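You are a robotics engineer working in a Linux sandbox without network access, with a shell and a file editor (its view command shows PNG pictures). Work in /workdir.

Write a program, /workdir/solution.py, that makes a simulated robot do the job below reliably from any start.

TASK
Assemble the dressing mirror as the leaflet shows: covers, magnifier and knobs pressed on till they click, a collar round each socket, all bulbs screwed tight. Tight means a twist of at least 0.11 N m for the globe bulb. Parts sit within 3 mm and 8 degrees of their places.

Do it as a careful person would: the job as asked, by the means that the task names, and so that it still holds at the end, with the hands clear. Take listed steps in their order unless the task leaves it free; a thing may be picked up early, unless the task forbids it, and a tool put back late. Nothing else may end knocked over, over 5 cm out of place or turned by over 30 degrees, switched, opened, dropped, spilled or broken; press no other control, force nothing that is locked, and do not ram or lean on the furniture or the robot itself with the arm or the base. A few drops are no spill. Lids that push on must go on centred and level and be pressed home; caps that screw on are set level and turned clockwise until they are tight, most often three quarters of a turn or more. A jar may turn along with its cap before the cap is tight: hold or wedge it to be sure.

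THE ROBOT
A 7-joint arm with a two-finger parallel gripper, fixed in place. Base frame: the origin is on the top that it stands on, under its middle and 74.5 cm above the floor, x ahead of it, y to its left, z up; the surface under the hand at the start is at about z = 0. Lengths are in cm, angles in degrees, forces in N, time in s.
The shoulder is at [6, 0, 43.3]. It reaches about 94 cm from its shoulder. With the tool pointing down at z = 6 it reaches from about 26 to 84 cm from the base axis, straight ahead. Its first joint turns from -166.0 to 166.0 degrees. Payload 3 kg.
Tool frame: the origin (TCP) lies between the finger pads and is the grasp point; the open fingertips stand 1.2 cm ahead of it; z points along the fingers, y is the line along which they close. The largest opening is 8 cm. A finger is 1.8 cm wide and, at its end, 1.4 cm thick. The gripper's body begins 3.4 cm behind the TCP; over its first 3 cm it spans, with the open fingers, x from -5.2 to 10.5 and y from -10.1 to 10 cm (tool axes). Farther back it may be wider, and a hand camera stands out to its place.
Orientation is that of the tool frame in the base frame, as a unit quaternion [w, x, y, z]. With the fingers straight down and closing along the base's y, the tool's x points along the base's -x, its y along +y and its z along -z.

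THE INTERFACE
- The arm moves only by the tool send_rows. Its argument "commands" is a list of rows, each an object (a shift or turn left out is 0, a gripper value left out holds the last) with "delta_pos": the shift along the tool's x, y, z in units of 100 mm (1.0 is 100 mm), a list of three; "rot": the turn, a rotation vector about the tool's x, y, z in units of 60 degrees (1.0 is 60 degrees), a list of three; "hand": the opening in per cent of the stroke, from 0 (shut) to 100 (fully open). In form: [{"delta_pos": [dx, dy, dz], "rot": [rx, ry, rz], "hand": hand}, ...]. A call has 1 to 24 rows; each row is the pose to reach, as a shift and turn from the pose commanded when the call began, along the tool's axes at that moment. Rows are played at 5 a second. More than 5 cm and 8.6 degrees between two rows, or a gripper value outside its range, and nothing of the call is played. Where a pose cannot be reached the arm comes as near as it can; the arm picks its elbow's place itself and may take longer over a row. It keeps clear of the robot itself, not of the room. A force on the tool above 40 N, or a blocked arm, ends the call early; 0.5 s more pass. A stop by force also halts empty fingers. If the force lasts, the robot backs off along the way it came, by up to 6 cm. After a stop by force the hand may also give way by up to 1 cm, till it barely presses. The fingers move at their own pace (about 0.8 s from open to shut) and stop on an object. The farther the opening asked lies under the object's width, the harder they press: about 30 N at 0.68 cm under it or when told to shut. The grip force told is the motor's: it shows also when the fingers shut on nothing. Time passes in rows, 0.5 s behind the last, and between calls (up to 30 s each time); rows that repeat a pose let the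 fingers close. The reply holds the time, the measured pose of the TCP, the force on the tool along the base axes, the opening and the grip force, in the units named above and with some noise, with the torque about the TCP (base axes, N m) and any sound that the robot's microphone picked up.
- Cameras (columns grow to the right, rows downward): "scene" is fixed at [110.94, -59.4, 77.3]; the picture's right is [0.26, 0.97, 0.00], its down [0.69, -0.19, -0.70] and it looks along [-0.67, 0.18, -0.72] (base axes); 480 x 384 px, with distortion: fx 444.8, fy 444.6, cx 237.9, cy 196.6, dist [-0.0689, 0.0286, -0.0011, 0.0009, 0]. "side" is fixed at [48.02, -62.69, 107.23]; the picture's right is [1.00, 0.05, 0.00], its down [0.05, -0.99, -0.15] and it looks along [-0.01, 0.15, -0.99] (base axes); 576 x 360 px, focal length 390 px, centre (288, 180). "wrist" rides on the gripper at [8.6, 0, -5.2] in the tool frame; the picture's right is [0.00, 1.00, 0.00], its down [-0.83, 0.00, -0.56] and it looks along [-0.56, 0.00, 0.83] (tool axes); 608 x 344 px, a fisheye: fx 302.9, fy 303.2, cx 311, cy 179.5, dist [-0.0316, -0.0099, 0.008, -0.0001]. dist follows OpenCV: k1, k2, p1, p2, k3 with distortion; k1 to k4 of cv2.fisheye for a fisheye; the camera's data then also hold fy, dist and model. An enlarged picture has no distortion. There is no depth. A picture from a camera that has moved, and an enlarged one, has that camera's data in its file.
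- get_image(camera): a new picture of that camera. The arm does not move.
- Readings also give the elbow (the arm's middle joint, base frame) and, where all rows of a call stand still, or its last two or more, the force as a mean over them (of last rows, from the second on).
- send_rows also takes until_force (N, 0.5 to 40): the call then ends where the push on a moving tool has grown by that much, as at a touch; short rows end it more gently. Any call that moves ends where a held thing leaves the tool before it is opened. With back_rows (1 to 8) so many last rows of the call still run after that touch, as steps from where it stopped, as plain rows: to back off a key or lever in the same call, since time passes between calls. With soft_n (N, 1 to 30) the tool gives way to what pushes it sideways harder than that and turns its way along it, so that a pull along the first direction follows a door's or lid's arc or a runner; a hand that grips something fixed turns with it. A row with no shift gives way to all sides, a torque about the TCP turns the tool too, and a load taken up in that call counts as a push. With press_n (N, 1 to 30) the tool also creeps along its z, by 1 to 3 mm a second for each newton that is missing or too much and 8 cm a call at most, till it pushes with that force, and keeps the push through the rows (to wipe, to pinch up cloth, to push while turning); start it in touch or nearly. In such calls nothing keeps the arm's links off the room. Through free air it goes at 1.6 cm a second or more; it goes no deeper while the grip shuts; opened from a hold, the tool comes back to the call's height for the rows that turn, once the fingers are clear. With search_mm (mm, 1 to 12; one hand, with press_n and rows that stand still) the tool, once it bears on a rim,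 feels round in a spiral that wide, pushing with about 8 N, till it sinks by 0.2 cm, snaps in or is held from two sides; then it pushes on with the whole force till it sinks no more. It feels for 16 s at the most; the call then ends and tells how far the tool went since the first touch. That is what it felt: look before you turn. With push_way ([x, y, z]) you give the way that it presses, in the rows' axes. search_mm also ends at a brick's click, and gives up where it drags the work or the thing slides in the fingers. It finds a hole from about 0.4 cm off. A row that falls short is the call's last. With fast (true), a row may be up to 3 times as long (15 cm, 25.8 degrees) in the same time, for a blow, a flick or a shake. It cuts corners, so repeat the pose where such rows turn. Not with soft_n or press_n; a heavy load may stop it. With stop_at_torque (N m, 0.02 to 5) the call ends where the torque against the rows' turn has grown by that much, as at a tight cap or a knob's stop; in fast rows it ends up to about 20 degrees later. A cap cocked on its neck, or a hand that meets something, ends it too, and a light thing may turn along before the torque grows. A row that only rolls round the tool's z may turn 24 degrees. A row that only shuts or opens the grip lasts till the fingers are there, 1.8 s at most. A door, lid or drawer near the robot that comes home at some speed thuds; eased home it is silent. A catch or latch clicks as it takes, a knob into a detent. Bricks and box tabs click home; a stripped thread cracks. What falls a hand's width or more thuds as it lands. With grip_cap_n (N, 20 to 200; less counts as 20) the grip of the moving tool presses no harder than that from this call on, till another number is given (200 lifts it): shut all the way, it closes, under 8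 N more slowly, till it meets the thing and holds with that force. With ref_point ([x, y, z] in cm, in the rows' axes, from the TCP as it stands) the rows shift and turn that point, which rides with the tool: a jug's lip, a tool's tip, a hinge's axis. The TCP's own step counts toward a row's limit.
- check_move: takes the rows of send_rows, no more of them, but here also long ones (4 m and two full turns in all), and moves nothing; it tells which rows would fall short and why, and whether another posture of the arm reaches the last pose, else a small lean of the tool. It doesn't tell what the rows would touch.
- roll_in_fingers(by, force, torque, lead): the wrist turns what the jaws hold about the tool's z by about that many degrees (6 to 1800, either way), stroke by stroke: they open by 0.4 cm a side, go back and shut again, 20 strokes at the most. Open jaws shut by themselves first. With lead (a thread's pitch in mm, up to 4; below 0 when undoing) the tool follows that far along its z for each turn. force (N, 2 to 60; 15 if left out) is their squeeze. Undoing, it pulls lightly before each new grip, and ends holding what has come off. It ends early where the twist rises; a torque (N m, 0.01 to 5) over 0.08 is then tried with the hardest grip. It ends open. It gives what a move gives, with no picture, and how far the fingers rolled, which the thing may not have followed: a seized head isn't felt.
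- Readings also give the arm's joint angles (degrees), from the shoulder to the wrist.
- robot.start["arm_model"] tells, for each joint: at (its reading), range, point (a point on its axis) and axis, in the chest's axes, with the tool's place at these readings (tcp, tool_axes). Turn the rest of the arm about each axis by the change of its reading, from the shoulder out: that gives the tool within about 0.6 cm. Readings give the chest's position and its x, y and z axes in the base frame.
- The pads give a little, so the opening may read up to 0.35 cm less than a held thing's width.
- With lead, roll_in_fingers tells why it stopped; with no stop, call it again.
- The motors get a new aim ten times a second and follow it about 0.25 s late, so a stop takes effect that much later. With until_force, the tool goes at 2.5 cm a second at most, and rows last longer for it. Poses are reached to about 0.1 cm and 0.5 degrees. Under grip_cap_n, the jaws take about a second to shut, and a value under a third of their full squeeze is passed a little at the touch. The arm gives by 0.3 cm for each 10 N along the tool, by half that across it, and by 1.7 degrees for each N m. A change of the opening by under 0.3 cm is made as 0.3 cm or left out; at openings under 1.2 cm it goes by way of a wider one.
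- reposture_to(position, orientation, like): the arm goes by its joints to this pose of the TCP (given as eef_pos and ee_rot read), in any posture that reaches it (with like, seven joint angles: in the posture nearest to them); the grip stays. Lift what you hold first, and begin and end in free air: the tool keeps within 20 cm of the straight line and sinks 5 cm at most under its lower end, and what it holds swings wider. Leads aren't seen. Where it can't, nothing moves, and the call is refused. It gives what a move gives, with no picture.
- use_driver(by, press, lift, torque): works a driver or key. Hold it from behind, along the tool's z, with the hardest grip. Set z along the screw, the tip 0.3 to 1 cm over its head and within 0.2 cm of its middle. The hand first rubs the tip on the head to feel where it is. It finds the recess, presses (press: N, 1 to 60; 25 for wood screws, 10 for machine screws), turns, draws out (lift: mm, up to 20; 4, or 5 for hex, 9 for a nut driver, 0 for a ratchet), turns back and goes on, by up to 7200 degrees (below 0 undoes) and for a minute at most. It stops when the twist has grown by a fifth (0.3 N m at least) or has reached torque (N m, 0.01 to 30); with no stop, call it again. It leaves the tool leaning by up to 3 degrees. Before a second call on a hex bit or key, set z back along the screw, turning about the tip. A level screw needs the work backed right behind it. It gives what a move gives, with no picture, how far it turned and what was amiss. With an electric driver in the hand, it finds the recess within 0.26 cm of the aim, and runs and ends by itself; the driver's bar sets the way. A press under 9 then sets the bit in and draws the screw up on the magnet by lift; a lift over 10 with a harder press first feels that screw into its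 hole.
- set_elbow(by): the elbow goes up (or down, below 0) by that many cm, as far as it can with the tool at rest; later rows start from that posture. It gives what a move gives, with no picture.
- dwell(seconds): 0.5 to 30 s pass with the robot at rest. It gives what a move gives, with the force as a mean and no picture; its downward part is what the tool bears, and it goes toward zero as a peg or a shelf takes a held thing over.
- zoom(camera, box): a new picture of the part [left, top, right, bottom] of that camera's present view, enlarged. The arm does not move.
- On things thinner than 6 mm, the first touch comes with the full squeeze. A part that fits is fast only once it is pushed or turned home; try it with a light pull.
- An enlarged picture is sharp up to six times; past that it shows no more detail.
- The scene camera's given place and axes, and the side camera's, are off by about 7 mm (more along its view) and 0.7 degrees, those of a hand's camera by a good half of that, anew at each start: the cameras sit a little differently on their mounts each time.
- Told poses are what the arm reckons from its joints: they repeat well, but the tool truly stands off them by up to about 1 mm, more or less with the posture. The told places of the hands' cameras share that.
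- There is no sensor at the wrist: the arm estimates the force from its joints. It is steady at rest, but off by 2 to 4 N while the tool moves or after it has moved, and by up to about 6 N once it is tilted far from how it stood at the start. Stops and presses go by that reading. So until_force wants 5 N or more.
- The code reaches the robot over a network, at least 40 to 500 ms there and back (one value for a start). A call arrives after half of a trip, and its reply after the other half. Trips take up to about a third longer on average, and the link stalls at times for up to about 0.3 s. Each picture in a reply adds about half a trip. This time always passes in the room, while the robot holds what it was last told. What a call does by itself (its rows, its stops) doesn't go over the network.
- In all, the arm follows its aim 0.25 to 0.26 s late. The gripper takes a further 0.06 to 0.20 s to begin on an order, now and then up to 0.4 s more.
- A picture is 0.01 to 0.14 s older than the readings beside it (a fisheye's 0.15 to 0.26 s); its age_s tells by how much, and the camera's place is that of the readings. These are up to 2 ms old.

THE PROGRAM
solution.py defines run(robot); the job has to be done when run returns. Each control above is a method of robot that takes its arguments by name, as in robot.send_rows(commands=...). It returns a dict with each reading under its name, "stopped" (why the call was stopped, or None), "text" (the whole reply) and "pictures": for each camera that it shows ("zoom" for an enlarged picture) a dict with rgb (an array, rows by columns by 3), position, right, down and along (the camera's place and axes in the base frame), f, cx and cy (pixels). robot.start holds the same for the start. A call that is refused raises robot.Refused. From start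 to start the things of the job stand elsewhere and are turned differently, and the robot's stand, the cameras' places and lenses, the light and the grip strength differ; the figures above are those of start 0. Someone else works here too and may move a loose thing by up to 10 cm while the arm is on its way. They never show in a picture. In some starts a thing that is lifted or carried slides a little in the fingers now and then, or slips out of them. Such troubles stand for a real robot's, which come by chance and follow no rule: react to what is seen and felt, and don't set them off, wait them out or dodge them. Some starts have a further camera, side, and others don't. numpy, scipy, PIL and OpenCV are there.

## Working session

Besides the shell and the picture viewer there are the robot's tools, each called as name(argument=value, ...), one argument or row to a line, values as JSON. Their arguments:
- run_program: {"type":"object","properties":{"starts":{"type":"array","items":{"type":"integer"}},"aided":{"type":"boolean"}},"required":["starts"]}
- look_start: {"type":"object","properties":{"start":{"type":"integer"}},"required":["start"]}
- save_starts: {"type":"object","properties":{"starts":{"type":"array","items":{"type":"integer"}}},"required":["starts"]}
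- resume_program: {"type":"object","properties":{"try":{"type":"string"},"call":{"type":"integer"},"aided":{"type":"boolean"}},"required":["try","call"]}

Start 0 reads:
t: 0.0
eef_pos: [33.36, -34.56, 25.65]
ee_rot: [-0.001, 0.0, 1.0, 0.001]
force: [0.0, 0.0, 0.0]
ft_torque: [0.0, 0.0, 0.0]
width: 8.01
finger_force: 0.0
joint angles: [-51.4, 0.1, -0.2, 148.6, 0.0, 31.5, -51.6]
elbow: [11.2, -6.52, 74.9]
chest position: [0.01, -0.01, 43.3]
chest axes: [[1.0, 0.0, 0.0], [0.0, 1.0, 0.0], [0.0, 0.0, 1.0]]
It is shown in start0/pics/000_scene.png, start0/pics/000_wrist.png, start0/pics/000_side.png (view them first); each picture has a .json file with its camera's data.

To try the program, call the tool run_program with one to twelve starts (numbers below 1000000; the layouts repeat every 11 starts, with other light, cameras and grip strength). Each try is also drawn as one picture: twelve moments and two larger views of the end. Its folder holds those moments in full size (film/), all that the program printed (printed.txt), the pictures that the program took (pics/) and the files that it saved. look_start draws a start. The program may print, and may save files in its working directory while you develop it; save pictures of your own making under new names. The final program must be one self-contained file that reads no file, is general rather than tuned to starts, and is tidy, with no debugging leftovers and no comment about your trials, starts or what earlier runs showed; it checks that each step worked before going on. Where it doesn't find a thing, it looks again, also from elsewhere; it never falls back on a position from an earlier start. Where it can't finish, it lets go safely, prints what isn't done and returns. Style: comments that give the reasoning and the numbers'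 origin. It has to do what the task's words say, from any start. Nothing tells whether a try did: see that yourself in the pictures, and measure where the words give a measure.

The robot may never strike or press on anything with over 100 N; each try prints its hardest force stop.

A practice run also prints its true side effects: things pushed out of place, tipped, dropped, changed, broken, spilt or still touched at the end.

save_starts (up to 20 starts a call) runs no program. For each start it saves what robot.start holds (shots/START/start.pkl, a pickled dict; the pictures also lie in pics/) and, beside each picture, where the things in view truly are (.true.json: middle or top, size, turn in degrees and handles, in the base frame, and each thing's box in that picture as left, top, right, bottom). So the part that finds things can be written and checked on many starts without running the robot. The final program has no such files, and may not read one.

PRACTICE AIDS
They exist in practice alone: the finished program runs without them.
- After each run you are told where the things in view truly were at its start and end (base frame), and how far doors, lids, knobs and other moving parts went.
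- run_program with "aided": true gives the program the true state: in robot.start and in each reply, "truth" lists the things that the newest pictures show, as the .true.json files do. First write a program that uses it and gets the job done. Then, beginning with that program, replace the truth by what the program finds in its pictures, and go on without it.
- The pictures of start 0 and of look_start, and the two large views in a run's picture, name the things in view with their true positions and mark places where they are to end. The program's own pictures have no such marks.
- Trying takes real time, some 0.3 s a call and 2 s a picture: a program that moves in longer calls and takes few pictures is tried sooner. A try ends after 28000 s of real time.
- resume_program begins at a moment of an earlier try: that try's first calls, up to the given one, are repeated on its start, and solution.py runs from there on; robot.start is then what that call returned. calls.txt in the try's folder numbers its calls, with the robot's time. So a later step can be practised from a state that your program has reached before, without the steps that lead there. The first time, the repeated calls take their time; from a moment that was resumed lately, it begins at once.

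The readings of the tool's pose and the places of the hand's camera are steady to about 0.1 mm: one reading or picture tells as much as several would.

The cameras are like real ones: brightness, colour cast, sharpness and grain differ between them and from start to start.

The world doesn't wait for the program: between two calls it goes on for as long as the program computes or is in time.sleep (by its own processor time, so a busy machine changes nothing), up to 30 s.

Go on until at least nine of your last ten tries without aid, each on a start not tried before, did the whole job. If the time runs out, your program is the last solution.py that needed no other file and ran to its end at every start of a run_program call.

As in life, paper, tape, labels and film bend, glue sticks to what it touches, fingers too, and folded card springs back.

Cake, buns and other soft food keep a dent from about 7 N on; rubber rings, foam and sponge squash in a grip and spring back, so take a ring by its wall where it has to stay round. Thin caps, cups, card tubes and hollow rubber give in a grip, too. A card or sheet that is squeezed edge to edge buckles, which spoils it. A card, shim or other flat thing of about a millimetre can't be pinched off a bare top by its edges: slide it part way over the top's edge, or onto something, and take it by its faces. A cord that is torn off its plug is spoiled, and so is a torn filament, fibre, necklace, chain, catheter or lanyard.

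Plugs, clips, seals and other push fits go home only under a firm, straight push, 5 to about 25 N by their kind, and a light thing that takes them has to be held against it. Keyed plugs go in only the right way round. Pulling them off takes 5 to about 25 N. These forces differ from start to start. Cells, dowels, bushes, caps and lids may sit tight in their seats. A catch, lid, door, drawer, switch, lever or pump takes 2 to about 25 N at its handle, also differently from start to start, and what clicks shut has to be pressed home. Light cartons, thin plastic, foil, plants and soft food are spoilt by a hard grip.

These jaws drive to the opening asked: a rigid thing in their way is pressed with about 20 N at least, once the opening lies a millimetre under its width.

```bash
cd /workdir; ls -laR . | head -50; cat start0/pics/*.json; nproc; free -g; python3 -V
```

```text
.:
total 16
drwxr-xr-x  4 agent agent 4096 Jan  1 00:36 .
drwxr-xr-x 22 root  root  4096 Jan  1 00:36 ..
drwxr-xr-x  2 agent agent 4096 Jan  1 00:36 pics
drwxr-xr-x  3 agent agent 4096 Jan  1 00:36 start0

./pics:
total 8
drwxr-xr-x 2 agent agent 4096 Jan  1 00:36 .
drwxr-xr-x 4 agent agent 4096 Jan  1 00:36 ..

./start0:
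total 12
drwxr-xr-x 3 agent agent 4096 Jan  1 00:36 .
drwxr-xr-x 4 agent agent 4096 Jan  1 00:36 ..
drwxr-xr-x 2 agent agent 4096 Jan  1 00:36 pics

./start0/pics:
total 904
drwxr-xr-x 2 agent agent   4096 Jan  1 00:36 .
drwxr-xr-x 3 agent agent   4096 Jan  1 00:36 ..
-rw-r--r-- 1 agent agent    272 Jan  1  1970 000_scene.json
-rw-r--r-- 1 agent agent 299506 Jan  1  1970 000_scene.png
-rw-r--r-- 1 agent agent    194 Jan  1  1970 000_side.json
-rw-r--r-- 1 agent agent 323489 Jan  1  1970 000_side.png
-rw-r--r-- 1 agent agent    269 Jan  1  1970 000_wrist.json
-rw-r--r-- 1 agent agent 277384 Jan  1  1970 000_wrist.png
{"position": [110.94, -59.4, 77.3], "right": [0.2577, 0.9662, 0.0], "down": [0.694, -0.1851, -0.6958], "along": [-0.6723, 0.1793, -0.7183], "f": 444.8, "cx": 237.9, "cy": 196.6, "fy": 444.6, "dist": [-0.0689, 0.0286, -0.0011, 0.0009, 0], "model": "radial", "age_s": 0.072}{"position": [48.02, -62.69, 107.23], "right": [0.9988, 0.049, 0.0], "down": [0.0484, -0.9872, -0.1519], "along": [-0.0074, 0.1517, -0.9884], "f": 389.7, "cx": 288.0, "cy": 180.0, "age_s": 0.09}{"position": [24.74, -34.53, 30.88], "right": [-0.0008, 1.0, 0.0017], "down": [0.828, -0.0002, 0.5608], "along": [0.5608, 0.0018, -0.828], "f": 302.9, "cx": 311.0, "cy": 179.5, "fy": 303.2, "dist": [-0.0316, -0.0099, 0.008, -0.0001], "model": "fisheye", "age_s": 0.213}2
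               total        used        free      shared  buff/cache   available
Mem:               3           0           3           0           0           3
Swap:              0           0           0
Python 3.13.15
```

View /workdir/start0/pics/000_scene.png

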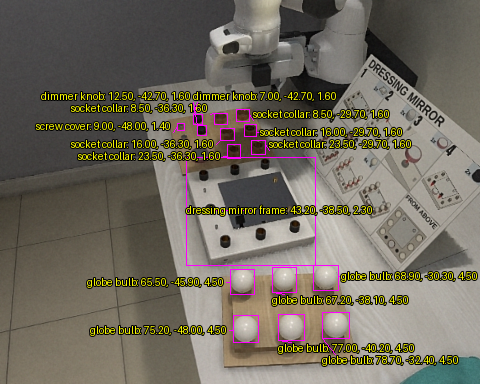

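View /workdir/start0/pics/000_wrist.png

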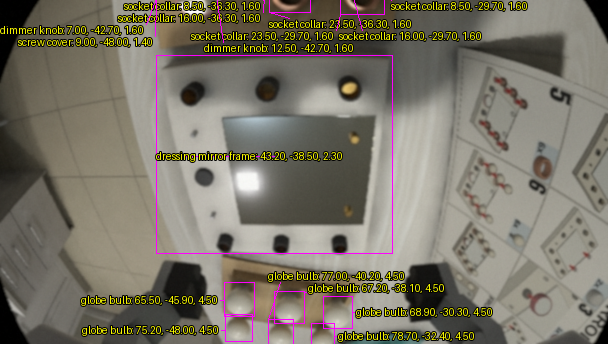

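View /workdir/start0/pics/000_side.png

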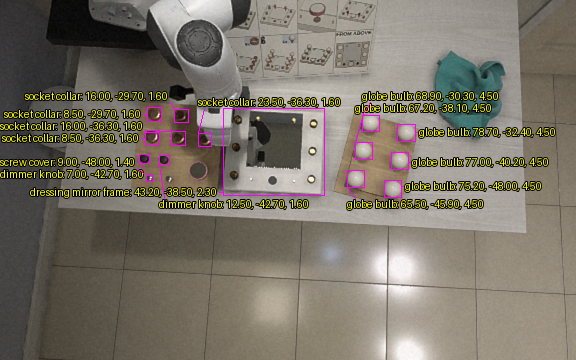

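save_starts(
  starts=[0,1,2,3,4,5,6,7,8,9,10],
)

```text
shots/0: start.pkl, pics/000_scene.true.json, pics/000_wrist.true.json, pics/000_side.true.json
shots/1: start.pkl, pics/000_scene.true.json, pics/000_wrist.true.json, pics/000_side.true.json
shots/2: start.pkl, pics/000_scene.true.json, pics/000_wrist.true.json, pics/000_side.true.json
shots/3: start.pkl, pics/000_scene.true.json, pics/000_wrist.true.json, pics/000_side.true.json
shots/4: start.pkl, pics/000_scene.true.json, pics/000_wrist.true.json, pics/000_side.true.json
shots/5: start.pkl, pics/000_scene.true.json, pics/000_wrist.true.json, pics/000_side.true.json
shots/6: start.pkl, pics/000_scene.true.json, pics/000_wrist.true.json, pics/000_side.true.json
shots/7: start.pkl, pics/000_scene.true.json, pics/000_wrist.true.json, pics/000_side.true.json
shots/8: start.pkl, pics/000_scene.true.json, pics/000_wrist.true.json, pics/000_side.true.json
shots/9: start.pkl, pics/000_scene.true.json, pics/000_wrist.true.json, pics/000_side.true.json
shots/10: start.pkl, pics/000_scene.true.json, pics/000_wrist.true.json, pics/000_side.true.json
```

```bash
cd /workdir; ls -R shots | head -40; for f in shots/0/pics/*.true.json; do echo $f; cat $f; echo; done; python3 -c "
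import pickle
d=pickle.load(open('shots/0/start.pkl','rb'))
for k,v in d.items():
    if k=='pictures':
        for c,p in v.items():
            print(c,{a:(b if a!='rgb' else b.shape) for a,b in p.items()})
    else: print(k,repr(v))
"; pip list 2>/dev/null
```

```text
shots:
0
1
10
2
3
4
5
6
7
8
9

shots/0:
pics
start.pkl

shots/0/pics:
000_scene.json
000_scene.png
000_scene.true.json
000_side.json
000_side.png
000_side.true.json
000_wrist.json
000_wrist.png
000_wrist.true.json

shots/1:
pics
start.pkl

shots/1/pics:
000_scene.json
000_scene.png
000_scene.true.json
000_side.json
000_side.png
000_side.true.json
000_wrist.json
shots/0/pics/000_scene.true.json
{"time_s": 0.0, "things": [{"name": "dressing mirror frame", "centre": [43.2, -38.5, 2.3], "size": [27.0, 23.5, 4.6], "yaw": 0.0, "tilt": 0, "foot_top_z": [0.0, 4.6], "box": [186, 157, 315, 265]}, {"name": "socket collar", "centre": [8.5, -36.3, 1.6], "size": [3.6, 3.6, 1.6], "yaw": 0.0, "tilt": 0, "foot_top_z": [0.8, 2.4], "box": [214, 113, 227, 124]}, {"name": "socket collar", "centre": [16.0, -36.3, 1.6], "size": [3.6, 3.6, 1.6], "yaw": 0.0, "tilt": 0, "foot_top_z": [0.8, 2.4], "box": [220, 128, 234, 140]}, {"name": "socket collar", "centre": [23.5, -36.3, 1.6], "size": [3.6, 3.6, 1.6], "yaw": 0.0, "tilt": 0, "foot_top_z": [0.8, 2.4], "box": [227, 144, 240, 158]}, {"name": "socket collar", "centre": [8.5, -29.7, 1.6], "size": [3.6, 3.6, 1.6], "yaw": 0.0, "tilt": 0, "foot_top_z": [0.8, 2.4], "box": [236, 109, 249, 121]}, {"name": "socket collar", "centre": [16.0, -29.7, 1.6], "size": [3.6, 3.6, 1.6], "yaw": 0.0, "tilt": 0, "foot_top_z": [0.8, 2.4], "box": [244, 124, 256, 136]}, {"name": "socket collar", "centre": [23.5, -29.7, 1.6], "size": [3.6, 3.6, 1.6], "yaw": 0.0, "tilt": 0, "foot_top_z": [0.8, 2.4], "box":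 [251, 140, 265, 154]}, {"name": "globe bulb", "centre": [65.5, -45.9, 4.5], "size": [4.5, 4.5, 7.3], "yaw": -13.0, "tilt": 0, "foot_top_z": [0.8, 8.1], "box": [230, 269, 254, 294]}, {"name": "globe bulb", "centre": [75.2, -48.0, 4.5], "size": [4.5, 4.5, 7.3], "yaw": -13.0, "tilt": 0, "foot_top_z": [0.8, 8.1], "box": [233, 315, 258, 342]}, {"name": "globe bulb", "centre": [67.2, -38.1, 4.5], "size": [4.5, 4.5, 7.3], "yaw": -13.0, "tilt": 0, "foot_top_z": [0.8, 8.1], "box": [272, 267, 296, 292]}, {"name": "globe bulb", "centre": [77.0, -40.2, 4.5], "size": [4.5, 4.5, 7.3], "yaw": -13.0, "tilt": 0, "foot_top_z": [0.8, 8.1], "box": [278, 314, 304, 340]}, {"name": "globe bulb", "centre": [68.9, -30.3, 4.5], "size": [4.5, 4.5, 7.3], "yaw": -13.0, "tilt": 0, "foot_top_z": [0.8, 8.1], "box": [313, 265, 338, 290]}, {"name": "globe bulb", "centre": [78.7, -32.4, 4.5], "size": [4.5, 4.5, 7.3], "yaw": -13.0, "tilt": 0, "foot_top_z": [0.8, 8.1], "box": [322, 312, 349, 338]}, {"name": "dimmer knob", "centre": [7.0, -42.7, 1.6], "size": [2.4, 2.4, 1.5], "yaw": 0.0, "tilt": 0, "foot_top_z": [0.8, 2.3], "box": [193, 114, 202, 124]}, {"name": "dimmer knob", "centre": [12.5, -42.7, 1.6], "size": [2.4, 2.4, 1.5], "yaw": 0.0, "tilt": 0, "foot_top_z": [0.8, 2.3], "box": [197, 125, 206, 135]}, {"name": "screw cover", "centre": [9.0, -48.0, 1.4], "size": [1.8, 1.8, 1.2], "yaw": 0.0, "tilt": 0, "foot_top_z": [0.8, 2.0], "box": [177, 123, 184, 130]}]}
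shots/0/pics/000_side.true.json
{"time_s": 0.0, "things": [{"name": "dressing mirror frame", "centre": [43.2, -38.5, 2.3], "size": [27.0, 23.5, 4.6], "yaw": 0.0, "tilt": 0, "foot_top_z": [0.0, 4.6], "box": [223, 108, 324, 195]}, {"name": "socket collar", "centre": [8.5, -36.3, 1.6], "size": [3.6, 3.6, 1.6], "yaw": 0.0, "tilt": 0, "foot_top_z": [0.8, 2.4], "box": [145, 130, 159, 144]}, {"name": "socket collar", "centre": [16.0, -36.3, 1.6], "size": [3.6, 3.6, 1.6], "yaw": 0.0, "tilt": 0, "foot_top_z": [0.8, 2.4], "box": [171, 131, 185, 145]}, {"name": "socket collar", "centre": [23.5, -36.3, 1.6], "size": [3.6, 3.6, 1.6], "yaw": 0.0, "tilt": 0, "foot_top_z": [0.8, 2.4], "box": [198, 133, 211, 146]}, {"name": "socket collar", "centre": [8.5, -29.7, 1.6], "size": [3.6, 3.6, 1.6], "yaw": 0.0, "tilt": 0, "foot_top_z": [0.8, 2.4], "box": [147, 107, 161, 121]}, {"name": "socket collar", "centre": [16.0, -29.7, 1.6], "size": [3.6, 3.6, 1.6], "yaw": 0.0, "tilt": 0, "foot_top_z": [0.8, 2.4], "box": [174, 109, 188, 122]}, {"name": "socket collar", "centre": [23.5, -29.7, 1.6], "size": [3.6, 3.6, 1.6], "yaw": 0.0, "tilt": 0, "foot_top_z": [0.8, 2.4]}, {"name": "globe bulb", "centre": [65.5, -45.9, 4.5], "size": [4.5, 4.5, 7.3], "yaw": -13.0, "tilt": 0, "foot_top_z": [0.8, 8.1], "box": [347, 170, 364, 187]}, {"name": "globe bulb", "centre": [75.2, -48.0, 4.5], "size": [4.5, 4.5, 7.3], "yaw": -13.0, "tilt": 0, "foot_top_z": [0.8, 8.1], "box": [384, 180, 401, 197]}, {"name": "globe bulb", "centre": [67.2, -38.1, 4.5], "size": [4.5, 4.5, 7.3], "yaw": -13.0, "tilt": 0, "foot_top_z": [0.8, 8.1], "box": [355, 142, 372, 159]}, {"name": "globe bulb", "centre": [77.0, -40.2, 4.5], "size": [4.5, 4.5, 7.3], "yaw": -13.0, "tilt": 0, "foot_top_z": [0.8, 8.1], "box": [391, 152, 408, 169]}, {"name":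 "globe bulb", "centre": [68.9, -30.3, 4.5], "size": [4.5, 4.5, 7.3], "yaw": -13.0, "tilt": 0, "foot_top_z": [0.8, 8.1], "box": [362, 115, 379, 131]}, {"name": "globe bulb", "centre": [78.7, -32.4, 4.5], "size": [4.5, 4.5, 7.3], "yaw": -13.0, "tilt": 0, "foot_top_z": [0.8, 8.1], "box": [397, 124, 415, 141]}, {"name": "dimmer knob", "centre": [7.0, -42.7, 1.6], "size": [2.4, 2.4, 1.5], "yaw": 0.0, "tilt": 0, "foot_top_z": [0.8, 2.3], "box": [139, 154, 149, 163]}, {"name": "dimmer knob", "centre": [12.5, -42.7, 1.6], "size": [2.4, 2.4, 1.5], "yaw": 0.0, "tilt": 0, "foot_top_z": [0.8, 2.3], "box": [159, 155, 169, 164]}, {"name": "screw cover", "centre": [9.0, -48.0, 1.4], "size": [1.8, 1.8, 1.2], "yaw": 0.0, "tilt": 0, "foot_top_z": [0.8, 2.0], "box": [146, 175, 153, 181]}]}
shots/0/pics/000_wrist.true.json
{"time_s": 0.0, "things": [{"name": "dressing mirror frame", "centre": [43.2, -38.5, 2.3], "size": [27.0, 23.5, 4.6], "yaw": 0.0, "tilt": 0, "foot_top_z": [0.0, 4.6], "box": [156, 55, 392, 253]}, {"name": "socket collar", "centre": [8.5, -36.3, 1.6], "size": [3.6, 3.6, 1.6], "yaw": 0.0, "tilt": 0, "foot_top_z": [0.8, 2.4], "box": [267, -151, 310, -119]}, {"name": "socket collar", "centre": [16.0, -36.3, 1.6], "size": [3.6, 3.6, 1.6], "yaw": 0.0, "tilt": 0, "foot_top_z": [0.8, 2.4], "box": [267, -94, 310, -58]}, {"name": "socket collar", "centre": [23.5, -36.3, 1.6], "size": [3.6, 3.6, 1.6], "yaw": 0.0, "tilt": 0, "foot_top_z": [0.8, 2.4], "box": [269, -25, 310, 12]}, {"name": "socket collar", "centre": [8.5, -29.7, 1.6], "size": [3.6, 3.6, 1.6], "yaw": 0.0, "tilt": 0, "foot_top_z": [0.8, 2.4], "box": [338, -150, 387, -115]}, {"name": "socket collar", "centre": [16.0, -29.7, 1.6], "size": [3.6, 3.6, 1.6], "yaw": 0.0, "tilt": 0, "foot_top_z": [0.8, 2.4], "box": [339, -93,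 386, -54]}, {"name": "socket collar", "centre": [23.5, -29.7, 1.6], "size": [3.6, 3.6, 1.6], "yaw": 0.0, "tilt": 0, "foot_top_z": [0.8, 2.4], "box": [340, -24, 384, 14]}, {"name": "globe bulb", "centre": [65.5, -45.9, 4.5], "size": [4.5, 4.5, 7.3], "yaw": -13.0, "tilt": 0, "foot_top_z": [0.8, 8.1], "box": [224, 282, 254, 316]}, {"name": "globe bulb", "centre": [75.2, -48.0, 4.5], "size": [4.5, 4.5, 7.3], "yaw": -13.0, "tilt": 0, "foot_top_z": [0.8, 8.1], "box": [225, 314, 252, 341]}, {"name": "globe bulb", "centre": [67.2, -38.1, 4.5], "size": [4.5, 4.5, 7.3], "yaw": -13.0, "tilt": 0, "foot_top_z": [0.8, 8.1], "box": [274, 291, 304, 323]}, {"name": "globe bulb", "centre": [77.0, -40.2, 4.5], "size": [4.5, 4.5, 7.3], "yaw": -13.0, "tilt": 0, "foot_top_z": [0.8, 8.1], "box": [268, 319, 293, 347]}, {"name": "globe bulb", "centre": [68.9, -30.3, 4.5], "size": [4.5, 4.5, 7.3], "yaw": -13.0, "tilt": 0, "foot_top_z": [0.8, 8.1], "box": [323, 296, 352, 328]}, {"name": "globe bulb", "centre": [78.7, -32.4, 4.5], "size": [4.5, 4.5, 7.3], "yaw": -13.0, "tilt": 0, "foot_top_z": [0.8, 8.1], "box": [311, 323, 334, 350]}, {"name": "dimmer knob", "centre": [7.0, -42.7, 1.6], "size": [2.4, 2.4, 1.5], "yaw": 0.0, "tilt": 0, "foot_top_z": [0.8, 2.3], "box": [204, -146, 242, -124]}, {"name": "dimmer knob", "centre": [12.5, -42.7, 1.6], "size": [2.4, 2.4, 1.5], "yaw": 0.0, "tilt": 0, "foot_top_z": [0.8, 2.3], "box": [204, -112, 242, -83]}, {"name": "screw cover", "centre": [9.0, -48.0, 1.4], "size": [1.8, 1.8, 1.2], "yaw": 0.0, "tilt": 0, "foot_top_z": [0.8, 2.0], "box": [159, -125, 192, -99]}]}
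stopped None
text 't: 0.0\neef_pos: [33.36, -34.56, 25.65]\nee_rot: [-0.001, 0.0, 1.0, 0.001]\nforce: [0.0, 0.0, 0.0]\nft_torque: [0.0, 0.0, 0.0]\nwidth: 8.01\nfinger_force: 0.0\njoint angles: [-51.4, 0.1, -0.2, 148.6, 0.0, 31.5, -51.6]\nelbow: [11.2, -6.52, 74.9]\nchest position: [0.01, -0.01, 43.3]\nchest axes: [[1.0, 0.0, 0.0], [0.0, 1.0, 0.0], [0.0, 0.0, 1.0]]'
t 0.0
eef_pos [33.36, -34.56, 25.65]
ee_rot [-0.001, 0.0, 1.0, 0.001]
force [0.0, 0.0, 0.0]
ft_torque [0.0, 0.0, 0.0]
width 8.01
finger_force 0.0
joint angles [-51.4, 0.1, -0.2, 148.6, 0.0, 31.5, -51.6]
elbow [11.2, -6.52, 74.9]
chest position [0.01, -0.01, 43.3]
chest axes [[1.0, 0.0, 0.0], [0.0, 1.0, 0.0], [0.0, 0.0, 1.0]]
scene {'position': array([110.94, -59.4 ,  77.3 ]), 'right': array([0.2577, 0.9662, 0.    ]), 'down': array([ 0.694 , -0.1851, -0.6958]), 'along': array([-0.6723,  0.1793, -0.7183]), 'f': 444.8, 'cx': 237.9, 'cy': 196.6, 'fy': 444.6, 'dist': array([-0.0689,  0.0286, -0.0011,  0.0009,  0.    ]), 'model': 'radial', 'age_s': 0.072, 'rgb': (384, 480, 3)}
wrist {'position': array([ 24.74, -34.53,  30.88]), 'right': array([-8.0e-04,  1.0e+00,  1.7e-03]), 'down': array([ 8.280e-01, -2.000e-04,  5.608e-01]), 'along': array([ 0.5608,  0.0018, -0.828 ]), 'f': 302.9, 'cx': 311.0, 'cy': 179.5, 'fy': 303.2, 'dist': array([-0.0316, -0.0099,  0.008 , -0.0001]), 'model': 'fisheye', 'age_s': 0.213, 'rgb': (344, 608, 3)}
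side {'position': array([ 48.02, -62.69, 107.23]), 'right': array([0.9988, 0.049 , 0.    ]), 'down': array([ 0.0484, -0.9872, -0.1519]), 'along': array([-0.0074,  0.1517, -0.9884]), 'f': 389.7, 'cx': 288.0, 'cy': 180.0, 'age_s': 0.09, 'rgb': (360, 576, 3)}
arm_model {'at': [-51.43, 0.1, -0.22, 148.57, -0.04, 31.47, -51.6], 'range': [[-164.0, 164.0], [-99.0, 99.0], [-164.0, 164.0], [6.0, 174.0], [-164.0, 164.0], [-33.0, 179.0], [-209.0, 119.0]], 'point': [[6.0, 0.0, 0.0], [6.0, 0.0, 0.0], [6.04, -0.04, 31.6], [11.15, -6.51, 31.59], [27.91, -27.7, 3.08], [27.91, -27.7, 3.08], [33.36, -34.58, -7.65]], 'axis': [[0.0, 0.0, 1.0], [0.7818, 0.6235, 0.0], [0.0011, -0.0014, 1.0], [0.7843, 0.6204, 0.0], [0.3226, -0.4078, -0.8542], [0.7839, 0.6209, -0.0003], [-0.0018, 0.0017, -1.0]], 'slides': [False, False, False, False, False, False, False], 'tcp': [33.34, -34.56, -17.65], 'tool_axes': [[-1.0, 0.0003, 0.0018], [0.0004, 1.0, 0.0017], [-0.0018, 0.0017, -1.0]]}
```

```bash
cd /workdir; python3 -c "
import pickle,json,glob
import numpy as np
from PIL import Image
for s in range(11):
    d=pickle.load(open(f'shots/{s}/start.pkl','rb'))
    print(s,d['eef_pos'],d['ee_rot'],d['joint angles'],list(d['pictures']), d['chest position'])
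    th={}
    for f in glob.glob(f'shots/{s}/pics/*.true.json'):
        for t in json.load(open(f))['things']:
            th[(t['name'],tuple(t['centre']))]=t
    for k in sorted(th):
        t=th[k]
        print('   ',t['name'],t['centre'],t['size'],t['yaw'],t['tilt'],t['foot_top_z'], {a:b for a,b in t.items() if a not in ('name','centre','size','yaw','tilt','foot_top_z','box')})
ims=[Image.open(f'shots/{s}/pics/000_scene.png') for s in range(11)]
print([i.size for i in ims])
W=Image.new('RGB',(480*4,384*3))
for i,im in enumerate(ims): W.paste(im,(480*(i%4),384*(i//4)))
W.save('/tmp/scenes.png')
ims=[Image.open(f'shots/{s}/pics/000_wrist.png') for s in range(11)]
print([i.size for i in ims])
W=Image.new('RGB',(608*3,344*4))
for i,im in enumerate(ims): W.paste(im,(608*(i%3),344*(i//3)))
W.save('/tmp/wrists.png')
ims=[Image.open(f'shots/{s}/pics/000_side.png') for s in range(11)]
print([i.size for i in ims])
W=Image.new('RGB',(576*3,360*4))
for i,im in enumerate(ims): W.paste(im,(576*(i%3),360*(i//3)))
W.save('/tmp/sides.png')
"; python3 -c "import cv2,scipy,numpy,PIL;print(cv2.__version__,scipy.__version__,numpy.__version__,PIL.__version__)"; python3 -c "import matplotlib"; python3 -c "import torch"; python3 -c "import sklearn"; which gcc
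```

```text
0 [33.36, -34.56, 25.65] [-0.001, 0.0, 1.0, 0.001] [-51.4, 0.1, -0.2, 148.6, 0.0, 31.5, -51.6] ['scene', 'wrist', 'side'] [0.01, -0.01, 43.3]
    dimmer knob [7.0, -42.7, 1.6] [2.4, 2.4, 1.5] 0.0 0 [0.8, 2.3] {}
    dimmer knob [12.5, -42.7, 1.6] [2.4, 2.4, 1.5] 0.0 0 [0.8, 2.3] {}
    dressing mirror frame [43.2, -38.5, 2.3] [27.0, 23.5, 4.6] 0.0 0 [0.0, 4.6] {}
    globe bulb [65.5, -45.9, 4.5] [4.5, 4.5, 7.3] -13.0 0 [0.8, 8.1] {}
    globe bulb [67.2, -38.1, 4.5] [4.5, 4.5, 7.3] -13.0 0 [0.8, 8.1] {}
    globe bulb [68.9, -30.3, 4.5] [4.5, 4.5, 7.3] -13.0 0 [0.8, 8.1] {}
    globe bulb [75.2, -48.0, 4.5] [4.5, 4.5, 7.3] -13.0 0 [0.8, 8.1] {}
    globe bulb [77.0, -40.2, 4.5] [4.5, 4.5, 7.3] -13.0 0 [0.8, 8.1] {}
    globe bulb [78.7, -32.4, 4.5] [4.5, 4.5, 7.3] -13.0 0 [0.8, 8.1] {}
    screw cover [9.0, -48.0, 1.4] [1.8, 1.8, 1.2] 0.0 0 [0.8, 2.0] {}
    socket collar [8.5, -36.3, 1.6] [3.6, 3.6, 1.6] 0.0 0 [0.8, 2.4] {}
    socket collar [8.5, -29.7, 1.6] [3.6, 3.6, 1.6] 0.0 0 [0.8, 2.4] {}
    socket collar [16.0, -36.3, 1.6] [3.6, 3.6, 1.6] 0.0 0 [0.8, 2.4] {}
    socket collar [16.0, -29.7, 1.6] [3.6, 3.6, 1.6] 0.0 0 [0.8, 2.4] {}
    socket collar [23.5, -36.3, 1.6] [3.6, 3.6, 1.6] 0.0 0 [0.8, 2.4] {}
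    socket collar [23.5, -29.7, 1.6] [3.6, 3.6, 1.6] 0.0 0 [0.8, 2.4] {}
1 [52.65, -11.87, 28.76] [0.0, -0.003, 1.0, -0.003] [-13.4, 1.7, -0.7, 140.4, -0.5, 37.8, -14.1] ['scene', 'wrist', 'side'] [0.0, 0.0, 43.29]
    dimmer knob [1.8, -45.4, 1.6] [2.4, 2.4, 1.5] 0.0 0 [0.8, 2.3] {}
    dimmer knob [7.3, -45.4, 1.6] [2.4, 2.4, 1.5] 0.0 0 [0.8, 2.3] {}
    dressing mirror frame [39.9, -40.2, 2.3] [27.0, 23.5, 4.6] -3.0 0 [0.0, 4.6] {}
    globe bulb [66.6, -46.5, 4.5] [4.5, 4.5, 7.3] -12.0 0 [0.8, 8.1] {}
    globe bulb [68.2, -38.6, 4.5] [4.5, 4.5, 7.3] -12.0 0 [0.8, 8.1] {}
    globe bulb [69.8, -30.8, 4.5] [4.5, 4.5, 7.3] -12.0 0 [0.8, 8.1] {}
    globe bulb [76.4, -48.5, 4.5] [4.5, 4.5, 7.3] -12.0 0 [0.8, 8.1] {}
    globe bulb [78.0, -40.6, 4.5] [4.5, 4.5, 7.3] -12.0 0 [0.8, 8.1] {}
    globe bulb [79.6, -32.8, 4.5] [4.5, 4.5, 7.3] -12.0 0 [0.8, 8.1] {}
    screw cover [3.9, -50.7, 1.4] [1.8, 1.8, 1.2] 0.0 0 [0.8, 2.0] {}
    socket collar [3.3, -39.0, 1.6] [3.6, 3.6, 1.6] 0.0 0 [0.8, 2.4] {}
    socket collar [3.3, -32.4, 1.6] [3.6, 3.6, 1.6] 0.0 0 [0.8, 2.4] {}
    socket collar [10.8, -38.9, 1.6] [3.6, 3.6, 1.6] 0.0 0 [0.8, 2.4] {}
    socket collar [10.8, -32.3, 1.6] [3.6, 3.6, 1.6] 0.0 0 [0.8, 2.4] {}
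    socket collar [18.3, -38.9, 1.6] [3.6, 3.6, 1.6] 0.0 0 [0.8, 2.4] {}
    socket collar [18.3, -32.3, 1.6] [3.6, 3.6, 1.6] 0.0 0 [0.8, 2.4] {}
2 [47.99, -7.17, 26.88] [0.0, -0.001, 1.0, 0.0] [40.7, -6.2, -51.7, 151.0, -8.9, 33.1, -3.4] ['scene', 'wrist', 'side'] [-0.01, 0.0, 43.3]
    dimmer knob [2.0, -42.7, 1.6] [2.4, 2.4, 1.5] 0.0 0 [0.8, 2.3] {}
    dimmer knob [7.5, -42.7, 1.6] [2.4, 2.4, 1.5] 0.0 0 [0.8, 2.3] {}
    dressing mirror frame [38.9, -40.3, 2.3] [27.0, 23.5, 4.6] 0.0 0 [0.0, 4.6] {}
    globe bulb [66.3, -45.4, 4.5] [4.5, 4.5, 7.3] -9.0 0 [0.8, 8.1] {}
    globe bulb [67.6, -37.5, 4.5] [4.5, 4.5, 7.3] -9.0 0 [0.8, 8.1] {}
    globe bulb [68.9, -29.6, 4.5] [4.5, 4.5, 7.3] -9.0 0 [0.8, 8.1] {}
    globe bulb [76.2, -47.0, 4.5] [4.5, 4.5, 7.3] -9.0 0 [0.8, 8.1] {}
    globe bulb [77.5, -39.1, 4.5] [4.5, 4.5, 7.3] -9.0 0 [0.8, 8.1] {}
    globe bulb [78.8, -31.2, 4.5] [4.5, 4.5, 7.3] -9.0 0 [0.8, 8.1] {}
    screw cover [4.0, -48.0, 1.4] [1.8, 1.8, 1.2] 0.0 0 [0.8, 2.0] {}
    socket collar [3.5, -36.3, 1.6] [3.6, 3.6, 1.6] 0.0 0 [0.8, 2.4] {}
    socket collar [3.5, -29.7, 1.6] [3.6, 3.6, 1.6] 0.0 0 [0.8, 2.4] {}
    socket collar [11.0, -36.3, 1.6] [3.6, 3.6, 1.6] 0.0 0 [0.8, 2.4] {}
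    socket collar [11.0, -29.7, 1.6] [3.6, 3.6, 1.6] 0.0 0 [0.8, 2.4] {}
    socket collar [18.5, -36.3, 1.6] [3.6, 3.6, 1.6] 0.0 0 [0.8, 2.4] {}
    socket collar [18.5, -29.7, 1.6] [3.6, 3.6, 1.6] 0.0 0 [0.8, 2.4] {}
3 [47.31, 10.75, 28.78] [0.0, 0.0, 1.0, 0.0] [12.1, -6.6, 2.6, 150.5, 0.5, 36.1, 14.2] ['scene', 'wrist', 'side'] [-0.0, 0.01, 43.28]
    dimmer knob [34.3, -17.2, 1.6] [2.4, 2.4, 1.5] 43.0 0 [0.8, 2.3] {}
    dimmer knob [38.3, -13.4, 1.6] [2.4, 2.4, 1.5] 43.0 0 [0.8, 2.3] {}
    dressing mirror frame [51.0, 18.9, 2.3] [27.0, 23.5, 4.6] 48.0 0 [0.0, 4.6] {}
    globe bulb [63.5, 35.2, 4.5] [4.5, 4.5, 7.3] 47.0 0 [0.8, 8.1] {}
    globe bulb [69.4, 29.8, 4.5] [4.5, 4.5, 7.3] 47.0 0 [0.8, 8.1] {}
    globe bulb [70.3, 42.5, 4.5] [4.5, 4.5, 7.3] 47.0 0 [0.8, 8.1] {}
    globe bulb [75.3, 24.3, 4.5] [4.5, 4.5, 7.3] 47.0 0 [0.8, 8.1] {}
    globe bulb [76.2, 37.1, 4.5] [4.5, 4.5, 7.3] 47.0 0 [0.8, 8.1] {}
    globe bulb [82.1, 31.7, 4.5] [4.5, 4.5, 7.3] 47.0 0 [0.8, 8.1] {}
    screw cover [39.3, -19.7, 1.4] [1.8, 1.8, 1.2] 43.0 0 [0.8, 2.0] {}
    socket collar [26.5, -6.6, 1.6] [3.6, 3.6, 1.6] 43.0 0 [0.8, 2.4] {}
    socket collar [31.0, -11.4, 1.6] [3.6, 3.6, 1.6] 43.0 0 [0.8, 2.4] {}
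    socket collar [32.0, -1.5, 1.6] [3.6, 3.6, 1.6] 43.0 0 [0.8, 2.4] {}
    socket collar [36.5, -6.3, 1.6] [3.6, 3.6, 1.6] 43.0 0 [0.8, 2.4] {}
    socket collar [37.5, 3.6, 1.6] [3.6, 3.6, 1.6] 43.0 0 [0.8, 2.4] {}
    socket collar [42.0, -1.2, 1.6] [3.6, 3.6, 1.6] 43.0 0 [0.8, 2.4] {}
4 [46.8, 12.61, 29.32] [-0.001, 0.0, 1.0, 0.0] [14.5, -7.3, 2.7, 150.2, 0.6, 37.1, 16.7] ['scene', 'wrist', 'side'] [-0.0, -0.0, 43.31]
    dimmer knob [37.7, 7.0, 1.6] [2.4, 2.4, 1.5] 90.0 0 [0.8, 2.3] {}
    dimmer knob [37.7, 12.5, 1.6] [2.4, 2.4, 1.5] 90.0 0 [0.8, 2.3] {}
    dressing mirror frame [34.4, 43.8, 2.3] [27.0, 23.5, 4.6] 89.0 0 [0.0, 4.6] {}
    globe bulb [28.1, 66.2, 4.5] [4.5, 4.5, 7.3] 83.0 0 [0.8, 8.1] {}
    globe bulb [29.4, 76.1, 4.5] [4.5, 4.5, 7.3] 83.0 0 [0.8, 8.1] {}
    globe bulb [36.1, 65.2, 4.5] [4.5, 4.5, 7.3] 83.0 0 [0.8, 8.1] {}
    globe bulb [37.3, 75.1, 4.5] [4.5, 4.5, 7.3] 83.0 0 [0.8, 8.1] {}
    globe bulb [44.0, 64.2, 4.5] [4.5, 4.5, 7.3] 83.0 0 [0.8, 8.1] {}
    globe bulb [45.3, 74.1, 4.5] [4.5, 4.5, 7.3] 83.0 0 [0.8, 8.1] {}
    screw cover [43.0, 9.0, 1.4] [1.8, 1.8, 1.2] 90.0 0 [0.8, 2.0] {}
    socket collar [24.7, 8.5, 1.6] [3.6, 3.6, 1.6] 90.0 0 [0.8, 2.4] {}
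    socket collar [24.7, 16.0, 1.6] [3.6, 3.6, 1.6] 90.0 0 [0.8, 2.4] {}
    socket collar [24.7, 23.5, 1.6] [3.6, 3.6, 1.6] 90.0 0 [0.8, 2.4] {}
    socket collar [31.3, 8.5, 1.6] [3.6, 3.6, 1.6] 90.0 0 [0.8, 2.4] {}
    socket collar [31.3, 16.0, 1.6] [3.6, 3.6, 1.6] 90.0 0 [0.8, 2.4] {}
    socket collar [31.3, 23.5, 1.6] [3.6, 3.6, 1.6] 90.0 0 [0.8, 2.4] {}
5 [36.76, -31.95, 28.53] [0.0, 0.0, 1.0, 0.0] [-46.1, -3.6, 0.0, 147.5, 0.0, 36.2, -46.1] ['scene', 'wrist', 'side'] [0.0, -0.0, 43.29]
    dimmer knob [7.1, -44.3, 1.6] [2.4, 2.4, 1.5] 3.0 0 [0.8, 2.3] {}
    dimmer knob [12.6, -44.0, 1.6] [2.4, 2.4, 1.5] 3.0 0 [0.8, 2.3] {}
    dressing mirror frame [44.9, -38.5, 2.3] [27.0, 23.5, 4.6] 2.0 0 [0.0, 4.6] {}
    globe bulb [65.8, -31.6, 4.5] [4.5, 4.5, 7.3] 3.0 0 [0.8, 8.1] {}
    globe bulb [66.2, -39.6, 4.5] [4.5, 4.5, 7.3] 3.0 0 [0.8, 8.1] {}
    globe bulb [66.7, -47.6, 4.5] [4.5, 4.5, 7.3] 3.0 0 [0.8, 8.1] {}
    globe bulb [75.8, -31.0, 4.5] [4.5, 4.5, 7.3] 3.0 0 [0.8, 8.1] {}
    globe bulb [76.2, -39.0, 4.5] [4.5, 4.5, 7.3] 3.0 0 [0.8, 8.1] {}
    globe bulb [76.7, -47.0, 4.5] [4.5, 4.5, 7.3] 3.0 0 [0.8, 8.1] {}
    screw cover [9.3, -49.5, 1.4] [1.8, 1.8, 1.2] 3.0 0 [0.8, 2.0] {}
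    socket collar [8.0, -31.2, 1.6] [3.6, 3.6, 1.6] 3.0 0 [0.8, 2.4] {}
    socket collar [8.3, -37.8, 1.6] [3.6, 3.6, 1.6] 3.0 0 [0.8, 2.4] {}
    socket collar [15.5, -30.9, 1.6] [3.6, 3.6, 1.6] 3.0 0 [0.8, 2.4] {}
    socket collar [15.8, -37.5, 1.6] [3.6, 3.6, 1.6] 3.0 0 [0.8, 2.4] {}
    socket collar [23.0, -30.6, 1.6] [3.6, 3.6, 1.6] 3.0 0 [0.8, 2.4] {}
    socket collar [23.3, -37.2, 1.6] [3.6, 3.6, 1.6] 3.0 0 [0.8, 2.4] {}
6 [49.19, -23.84, 24.7] [0.0, 0.001, 1.0, 0.0] [-32.9, 8.6, 3.9, 138.8, -1.1, 32.6, -28.1] ['scene', 'wrist', 'side'] [0.01, 0.01, 43.27]
    dimmer knob [7.0, -37.7, 1.6] [2.4, 2.4, 1.5] 0.0 0 [0.8, 2.3] {}
    dimmer knob [12.5, -37.7, 1.6] [2.4, 2.4, 1.5] 0.0 0 [0.8, 2.3] {}
    dressing mirror frame [44.6, -33.3, 2.3] [27.0, 23.5, 4.6] 6.0 0 [0.0, 4.6] {}
    globe bulb [68.6, -28.0, 4.5] [4.5, 4.5, 7.3] 12.0 0 [0.8, 8.1] {}
    globe bulb [70.2, -35.8, 4.5] [4.5, 4.5, 7.3] 12.0 0 [0.8, 8.1] {}
    globe bulb [71.8, -43.7, 4.5] [4.5, 4.5, 7.3] 12.0 0 [0.8, 8.1] {}
    globe bulb [78.4, -26.0, 4.5] [4.5, 4.5, 7.3] 12.0 0 [0.8, 8.1] {}
    globe bulb [80.0, -33.9, 4.5] [4.5, 4.5, 7.3] 12.0 0 [0.8, 8.1] {}
    globe bulb [81.6, -41.7, 4.5] [4.5, 4.5, 7.3] 12.0 0 [0.8, 8.1] {}
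    screw cover [9.0, -43.0, 1.4] [1.8, 1.8, 1.2] 0.0 0 [0.8, 2.0] {}
    socket collar [8.5, -31.3, 1.6] [3.6, 3.6, 1.6] 0.0 0 [0.8, 2.4] {}
    socket collar [8.5, -24.7, 1.6] [3.6, 3.6, 1.6] 0.0 0 [0.8, 2.4] {}
    socket collar [16.0, -31.3, 1.6] [3.6, 3.6, 1.6] 0.0 0 [0.8, 2.4] {}
    socket collar [16.0, -24.7, 1.6] [3.6, 3.6, 1.6] 0.0 0 [0.8, 2.4] {}
    socket collar [23.5, -31.3, 1.6] [3.6, 3.6, 1.6] 0.0 0 [0.8, 2.4] {}
    socket collar [23.5, -24.7, 1.6] [3.6, 3.6, 1.6] 0.0 0 [0.8, 2.4] {}
7 [25.15, -42.73, 32.29] [0.0, 0.002, 1.0, 0.0] [-65.6, -4.4, -0.2, 141.4, 0.0, 43.0, -65.7] ['scene', 'wrist', 'side'] [-0.0, 0.02, 43.32]
    dimmer knob [2.0, -42.7, 1.6] [2.4, 2.4, 1.5] 0.0 0 [0.8, 2.3] {}
    dimmer knob [7.5, -42.7, 1.6] [2.4, 2.4, 1.5] 0.0 0 [0.8, 2.3] {}
    dressing mirror frame [39.9, -39.6, 2.3] [27.0, 23.5, 4.6] -8.0 0 [0.0, 4.6] {}
    globe bulb [65.0, -34.8, 4.5] [4.5, 4.5, 7.3] 4.0 0 [0.8, 8.1] {}
    globe bulb [65.6, -42.8, 4.5] [4.5, 4.5, 7.3] 4.0 0 [0.8, 8.1] {}
    globe bulb [66.2, -50.8, 4.5] [4.5, 4.5, 7.3] 4.0 0 [0.8, 8.1] {}
    globe bulb [74.9, -34.1, 4.5] [4.5, 4.5, 7.3] 4.0 0 [0.8, 8.1] {}
    globe bulb [75.5, -42.1, 4.5] [4.5, 4.5, 7.3] 4.0 0 [0.8, 8.1] {}
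    globe bulb [76.1, -50.0, 4.5] [4.5, 4.5, 7.3] 4.0 0 [0.8, 8.1] {}
    screw cover [4.0, -48.0, 1.4] [1.8, 1.8, 1.2] 0.0 0 [0.8, 2.0] {}
    socket collar [3.5, -36.3, 1.6] [3.6, 3.6, 1.6] 0.0 0 [0.8, 2.4] {}
    socket collar [3.5, -29.7, 1.6] [3.6, 3.6, 1.6] 0.0 0 [0.8, 2.4] {}
    socket collar [11.0, -36.3, 1.6] [3.6, 3.6, 1.6] 0.0 0 [0.8, 2.4] {}
    socket collar [11.0, -29.7, 1.6] [3.6, 3.6, 1.6] 0.0 0 [0.8, 2.4] {}
    socket collar [18.5, -36.3, 1.6] [3.6, 3.6, 1.6] 0.0 0 [0.8, 2.4] {}
    socket collar [18.5, -29.7, 1.6] [3.6, 3.6, 1.6] 0.0 0 [0.8, 2.4] {}
8 [35.64, -29.09, 33.23] [0.0, 0.001, 1.0, 0.0] [-44.2, -14.2, -0.2, 150.5, 0.0, 43.8, -44.3] ['scene', 'wrist', 'side'] [0.0, -0.0, 43.3]
    dimmer knob [2.0, -42.7, 1.6] [2.4, 2.4, 1.5] 0.0 0 [0.8, 2.3] {}
    dimmer knob [7.5, -42.7, 1.6] [2.4, 2.4, 1.5] 0.0 0 [0.8, 2.3] {}
    dressing mirror frame [38.6, -38.1, 2.3] [27.0, 23.5, 4.6] -2.0 0 [0.0, 4.6] {}
    globe bulb [67.4, -32.8, 4.5] [4.5, 4.5, 7.3] 3.0 0 [0.8, 8.1] {}
    globe bulb [67.8, -40.7, 4.5] [4.5, 4.5, 7.3] 3.0 0 [0.8, 8.1] {}
    globe bulb [68.2, -48.7, 4.5] [4.5, 4.5, 7.3] 3.0 0 [0.8, 8.1] {}
    globe bulb [77.4, -32.3, 4.5] [4.5, 4.5, 7.3] 3.0 0 [0.8, 8.1] {}
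    globe bulb [77.8, -40.3, 4.5] [4.5, 4.5, 7.3] 3.0 0 [0.8, 8.1] {}
    globe bulb [78.1, -48.3, 4.5] [4.5, 4.5, 7.3] 3.0 0 [0.8, 8.1] {}
    screw cover [4.0, -48.0, 1.4] [1.8, 1.8, 1.2] 0.0 0 [0.8, 2.0] {}
    socket collar [3.5, -36.3, 1.6] [3.6, 3.6, 1.6] 0.0 0 [0.8, 2.4] {}
    socket collar [3.5, -29.7, 1.6] [3.6, 3.6, 1.6] 0.0 0 [0.8, 2.4] {}
    socket collar [11.0, -36.3, 1.6] [3.6, 3.6, 1.6] 0.0 0 [0.8, 2.4] {}
    socket collar [11.0, -29.7, 1.6] [3.6, 3.6, 1.6] 0.0 0 [0.8, 2.4] {}
    socket collar [18.5, -36.3, 1.6] [3.6, 3.6, 1.6] 0.0 0 [0.8, 2.4] {}
    socket collar [18.5, -29.7, 1.6] [3.6, 3.6, 1.6] 0.0 0 [0.8, 2.4] {}
9 [11.99, -49.37, 30.96] [0.0, 0.0, 1.0, 0.0] [-82.3, 1.5, -0.8, 136.5, 0.0, 42.0, -83.1] ['scene', 'wrist', 'side'] [0.0, 0.01, 43.3]
    dimmer knob [7.0, -37.7, 1.6] [2.4, 2.4, 1.5] 0.0 0 [0.8, 2.3] {}
    dimmer knob [12.5, -37.7, 1.6] [2.4, 2.4, 1.5] 0.0 0 [0.8, 2.3] {}
    dressing mirror frame [43.8, -31.1, 2.3] [27.0, 23.5, 4.6] 4.0 0 [0.0, 4.6] {}
    globe bulb [68.2, -45.8, 4.5] [4.5, 4.5, 7.3] -3.0 0 [0.8, 8.1] {}
    globe bulb [68.7, -37.8, 4.5] [4.5, 4.5, 7.3] -3.0 0 [0.8, 8.1] {}
    globe bulb [69.1, -29.8, 4.5] [4.5, 4.5, 7.3] -3.0 0 [0.8, 8.1] {}
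    globe bulb [78.2, -46.4, 4.5] [4.5, 4.5, 7.3] -3.0 0 [0.8, 8.1] {}
    globe bulb [78.6, -38.4, 4.5] [4.5, 4.5, 7.3] -3.0 0 [0.8, 8.1] {}
    globe bulb [79.1, -30.5, 4.5] [4.5, 4.5, 7.3] -3.0 0 [0.8, 8.1] {}
    screw cover [9.0, -43.0, 1.4] [1.8, 1.8, 1.2] 0.0 0 [0.8, 2.0] {}
    socket collar [8.5, -31.3, 1.6] [3.6, 3.6, 1.6] 0.0 0 [0.8, 2.4] {}
    socket collar [8.5, -24.7, 1.6] [3.6, 3.6, 1.6] 0.0 0 [0.8, 2.4] {}
    socket collar [16.0, -31.3, 1.6] [3.6, 3.6, 1.6] 0.0 0 [0.8, 2.4] {}
    socket collar [16.0, -24.7, 1.6] [3.6, 3.6, 1.6] 0.0 0 [0.8, 2.4] {}
    socket collar [23.5, -31.3, 1.6] [3.6, 3.6, 1.6] 0.0 0 [0.8, 2.4] {}
    socket collar [23.5, -24.7, 1.6] [3.6, 3.6, 1.6] 0.0 0 [0.8, 2.4] {}
10 [13.88, -36.87, 30.15] [0.0, 0.001, 1.0, 0.0] [-77.0, -16.9, -1.1, 158.7, -0.5, 38.2, -77.5] ['scene', 'wrist', 'side'] [-0.0, 0.0, 43.31]
    dimmer knob [2.0, -42.7, 1.6] [2.4, 2.4, 1.5] 0.0 0 [0.8, 2.3] {}
    dimmer knob [7.5, -42.7, 1.6] [2.4, 2.4, 1.5] 0.0 0 [0.8, 2.3] {}
    dressing mirror frame [39.9, -40.4, 2.3] [27.0, 23.5, 4.6] -5.0 0 [0.0, 4.6] {}
    globe bulb [64.6, -33.0, 4.5] [4.5, 4.5, 7.3] 6.0 0 [0.8, 8.1] {}
    globe bulb [65.5, -41.0, 4.5] [4.5, 4.5, 7.3] 6.0 0 [0.8, 8.1] {}
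    globe bulb [66.4, -49.0, 4.5] [4.5, 4.5, 7.3] 6.0 0 [0.8, 8.1] {}
    globe bulb [74.6, -32.0, 4.5] [4.5, 4.5, 7.3] 6.0 0 [0.8, 8.1] {}
    globe bulb [75.4, -39.9, 4.5] [4.5, 4.5, 7.3] 6.0 0 [0.8, 8.1] {}
    globe bulb [76.3, -47.9, 4.5] [4.5, 4.5, 7.3] 6.0 0 [0.8, 8.1] {}
    screw cover [4.0, -48.0, 1.4] [1.8, 1.8, 1.2] 0.0 0 [0.8, 2.0] {}
    socket collar [3.5, -36.3, 1.6] [3.6, 3.6, 1.6] 0.0 0 [0.8, 2.4] {}
    socket collar [3.5, -29.7, 1.6] [3.6, 3.6, 1.6] 0.0 0 [0.8, 2.4] {}
    socket collar [11.0, -36.3, 1.6] [3.6, 3.6, 1.6] 0.0 0 [0.8, 2.4] {}
    socket collar [11.0, -29.7, 1.6] [3.6, 3.6, 1.6] 0.0 0 [0.8, 2.4] {}
    socket collar [18.5, -36.3, 1.6] [3.6, 3.6, 1.6] 0.0 0 [0.8, 2.4] {}
    socket collar [18.5, -29.7, 1.6] [3.6, 3.6, 1.6] 0.0 0 [0.8, 2.4] {}
[(480, 384), (480, 384), (480, 384), (480, 384), (480, 384), (480, 384), (480, 384), (480, 384), (480, 384), (480, 384), (480, 384)]
[(608, 344), (608, 344), (608, 344), (608, 344), (608, 344), (608, 344), (608, 344), (608, 344), (608, 344), (608, 344), (608, 344)]
[(576, 360), (576, 360), (576, 360), (576, 360), (576, 360), (576, 360), (576, 360), (576, 360), (576, 360), (576, 360), (576, 360)]
4.12.0 1.16.1 2.3.5 12.3.0Traceback (most recent call last):
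  File "<string>", line 1, in <module>
    import matplotlib
ModuleNotFoundError: No module named 'matplotlib'
Traceback (most recent call last):
  File "<string>", line 1, in <module>
    import torch
ModuleNotFoundError: No module named 'torch'
Traceback (most recent call last):
  File "<string>", line 1, in <module>
    import sklearn
ModuleNotFoundError: No module named 'sklearn'
which: no gcc in (/usr/local/sbin:/usr/local/bin:/usr/sbin:/usr/bin:/sbin:/bin)
```

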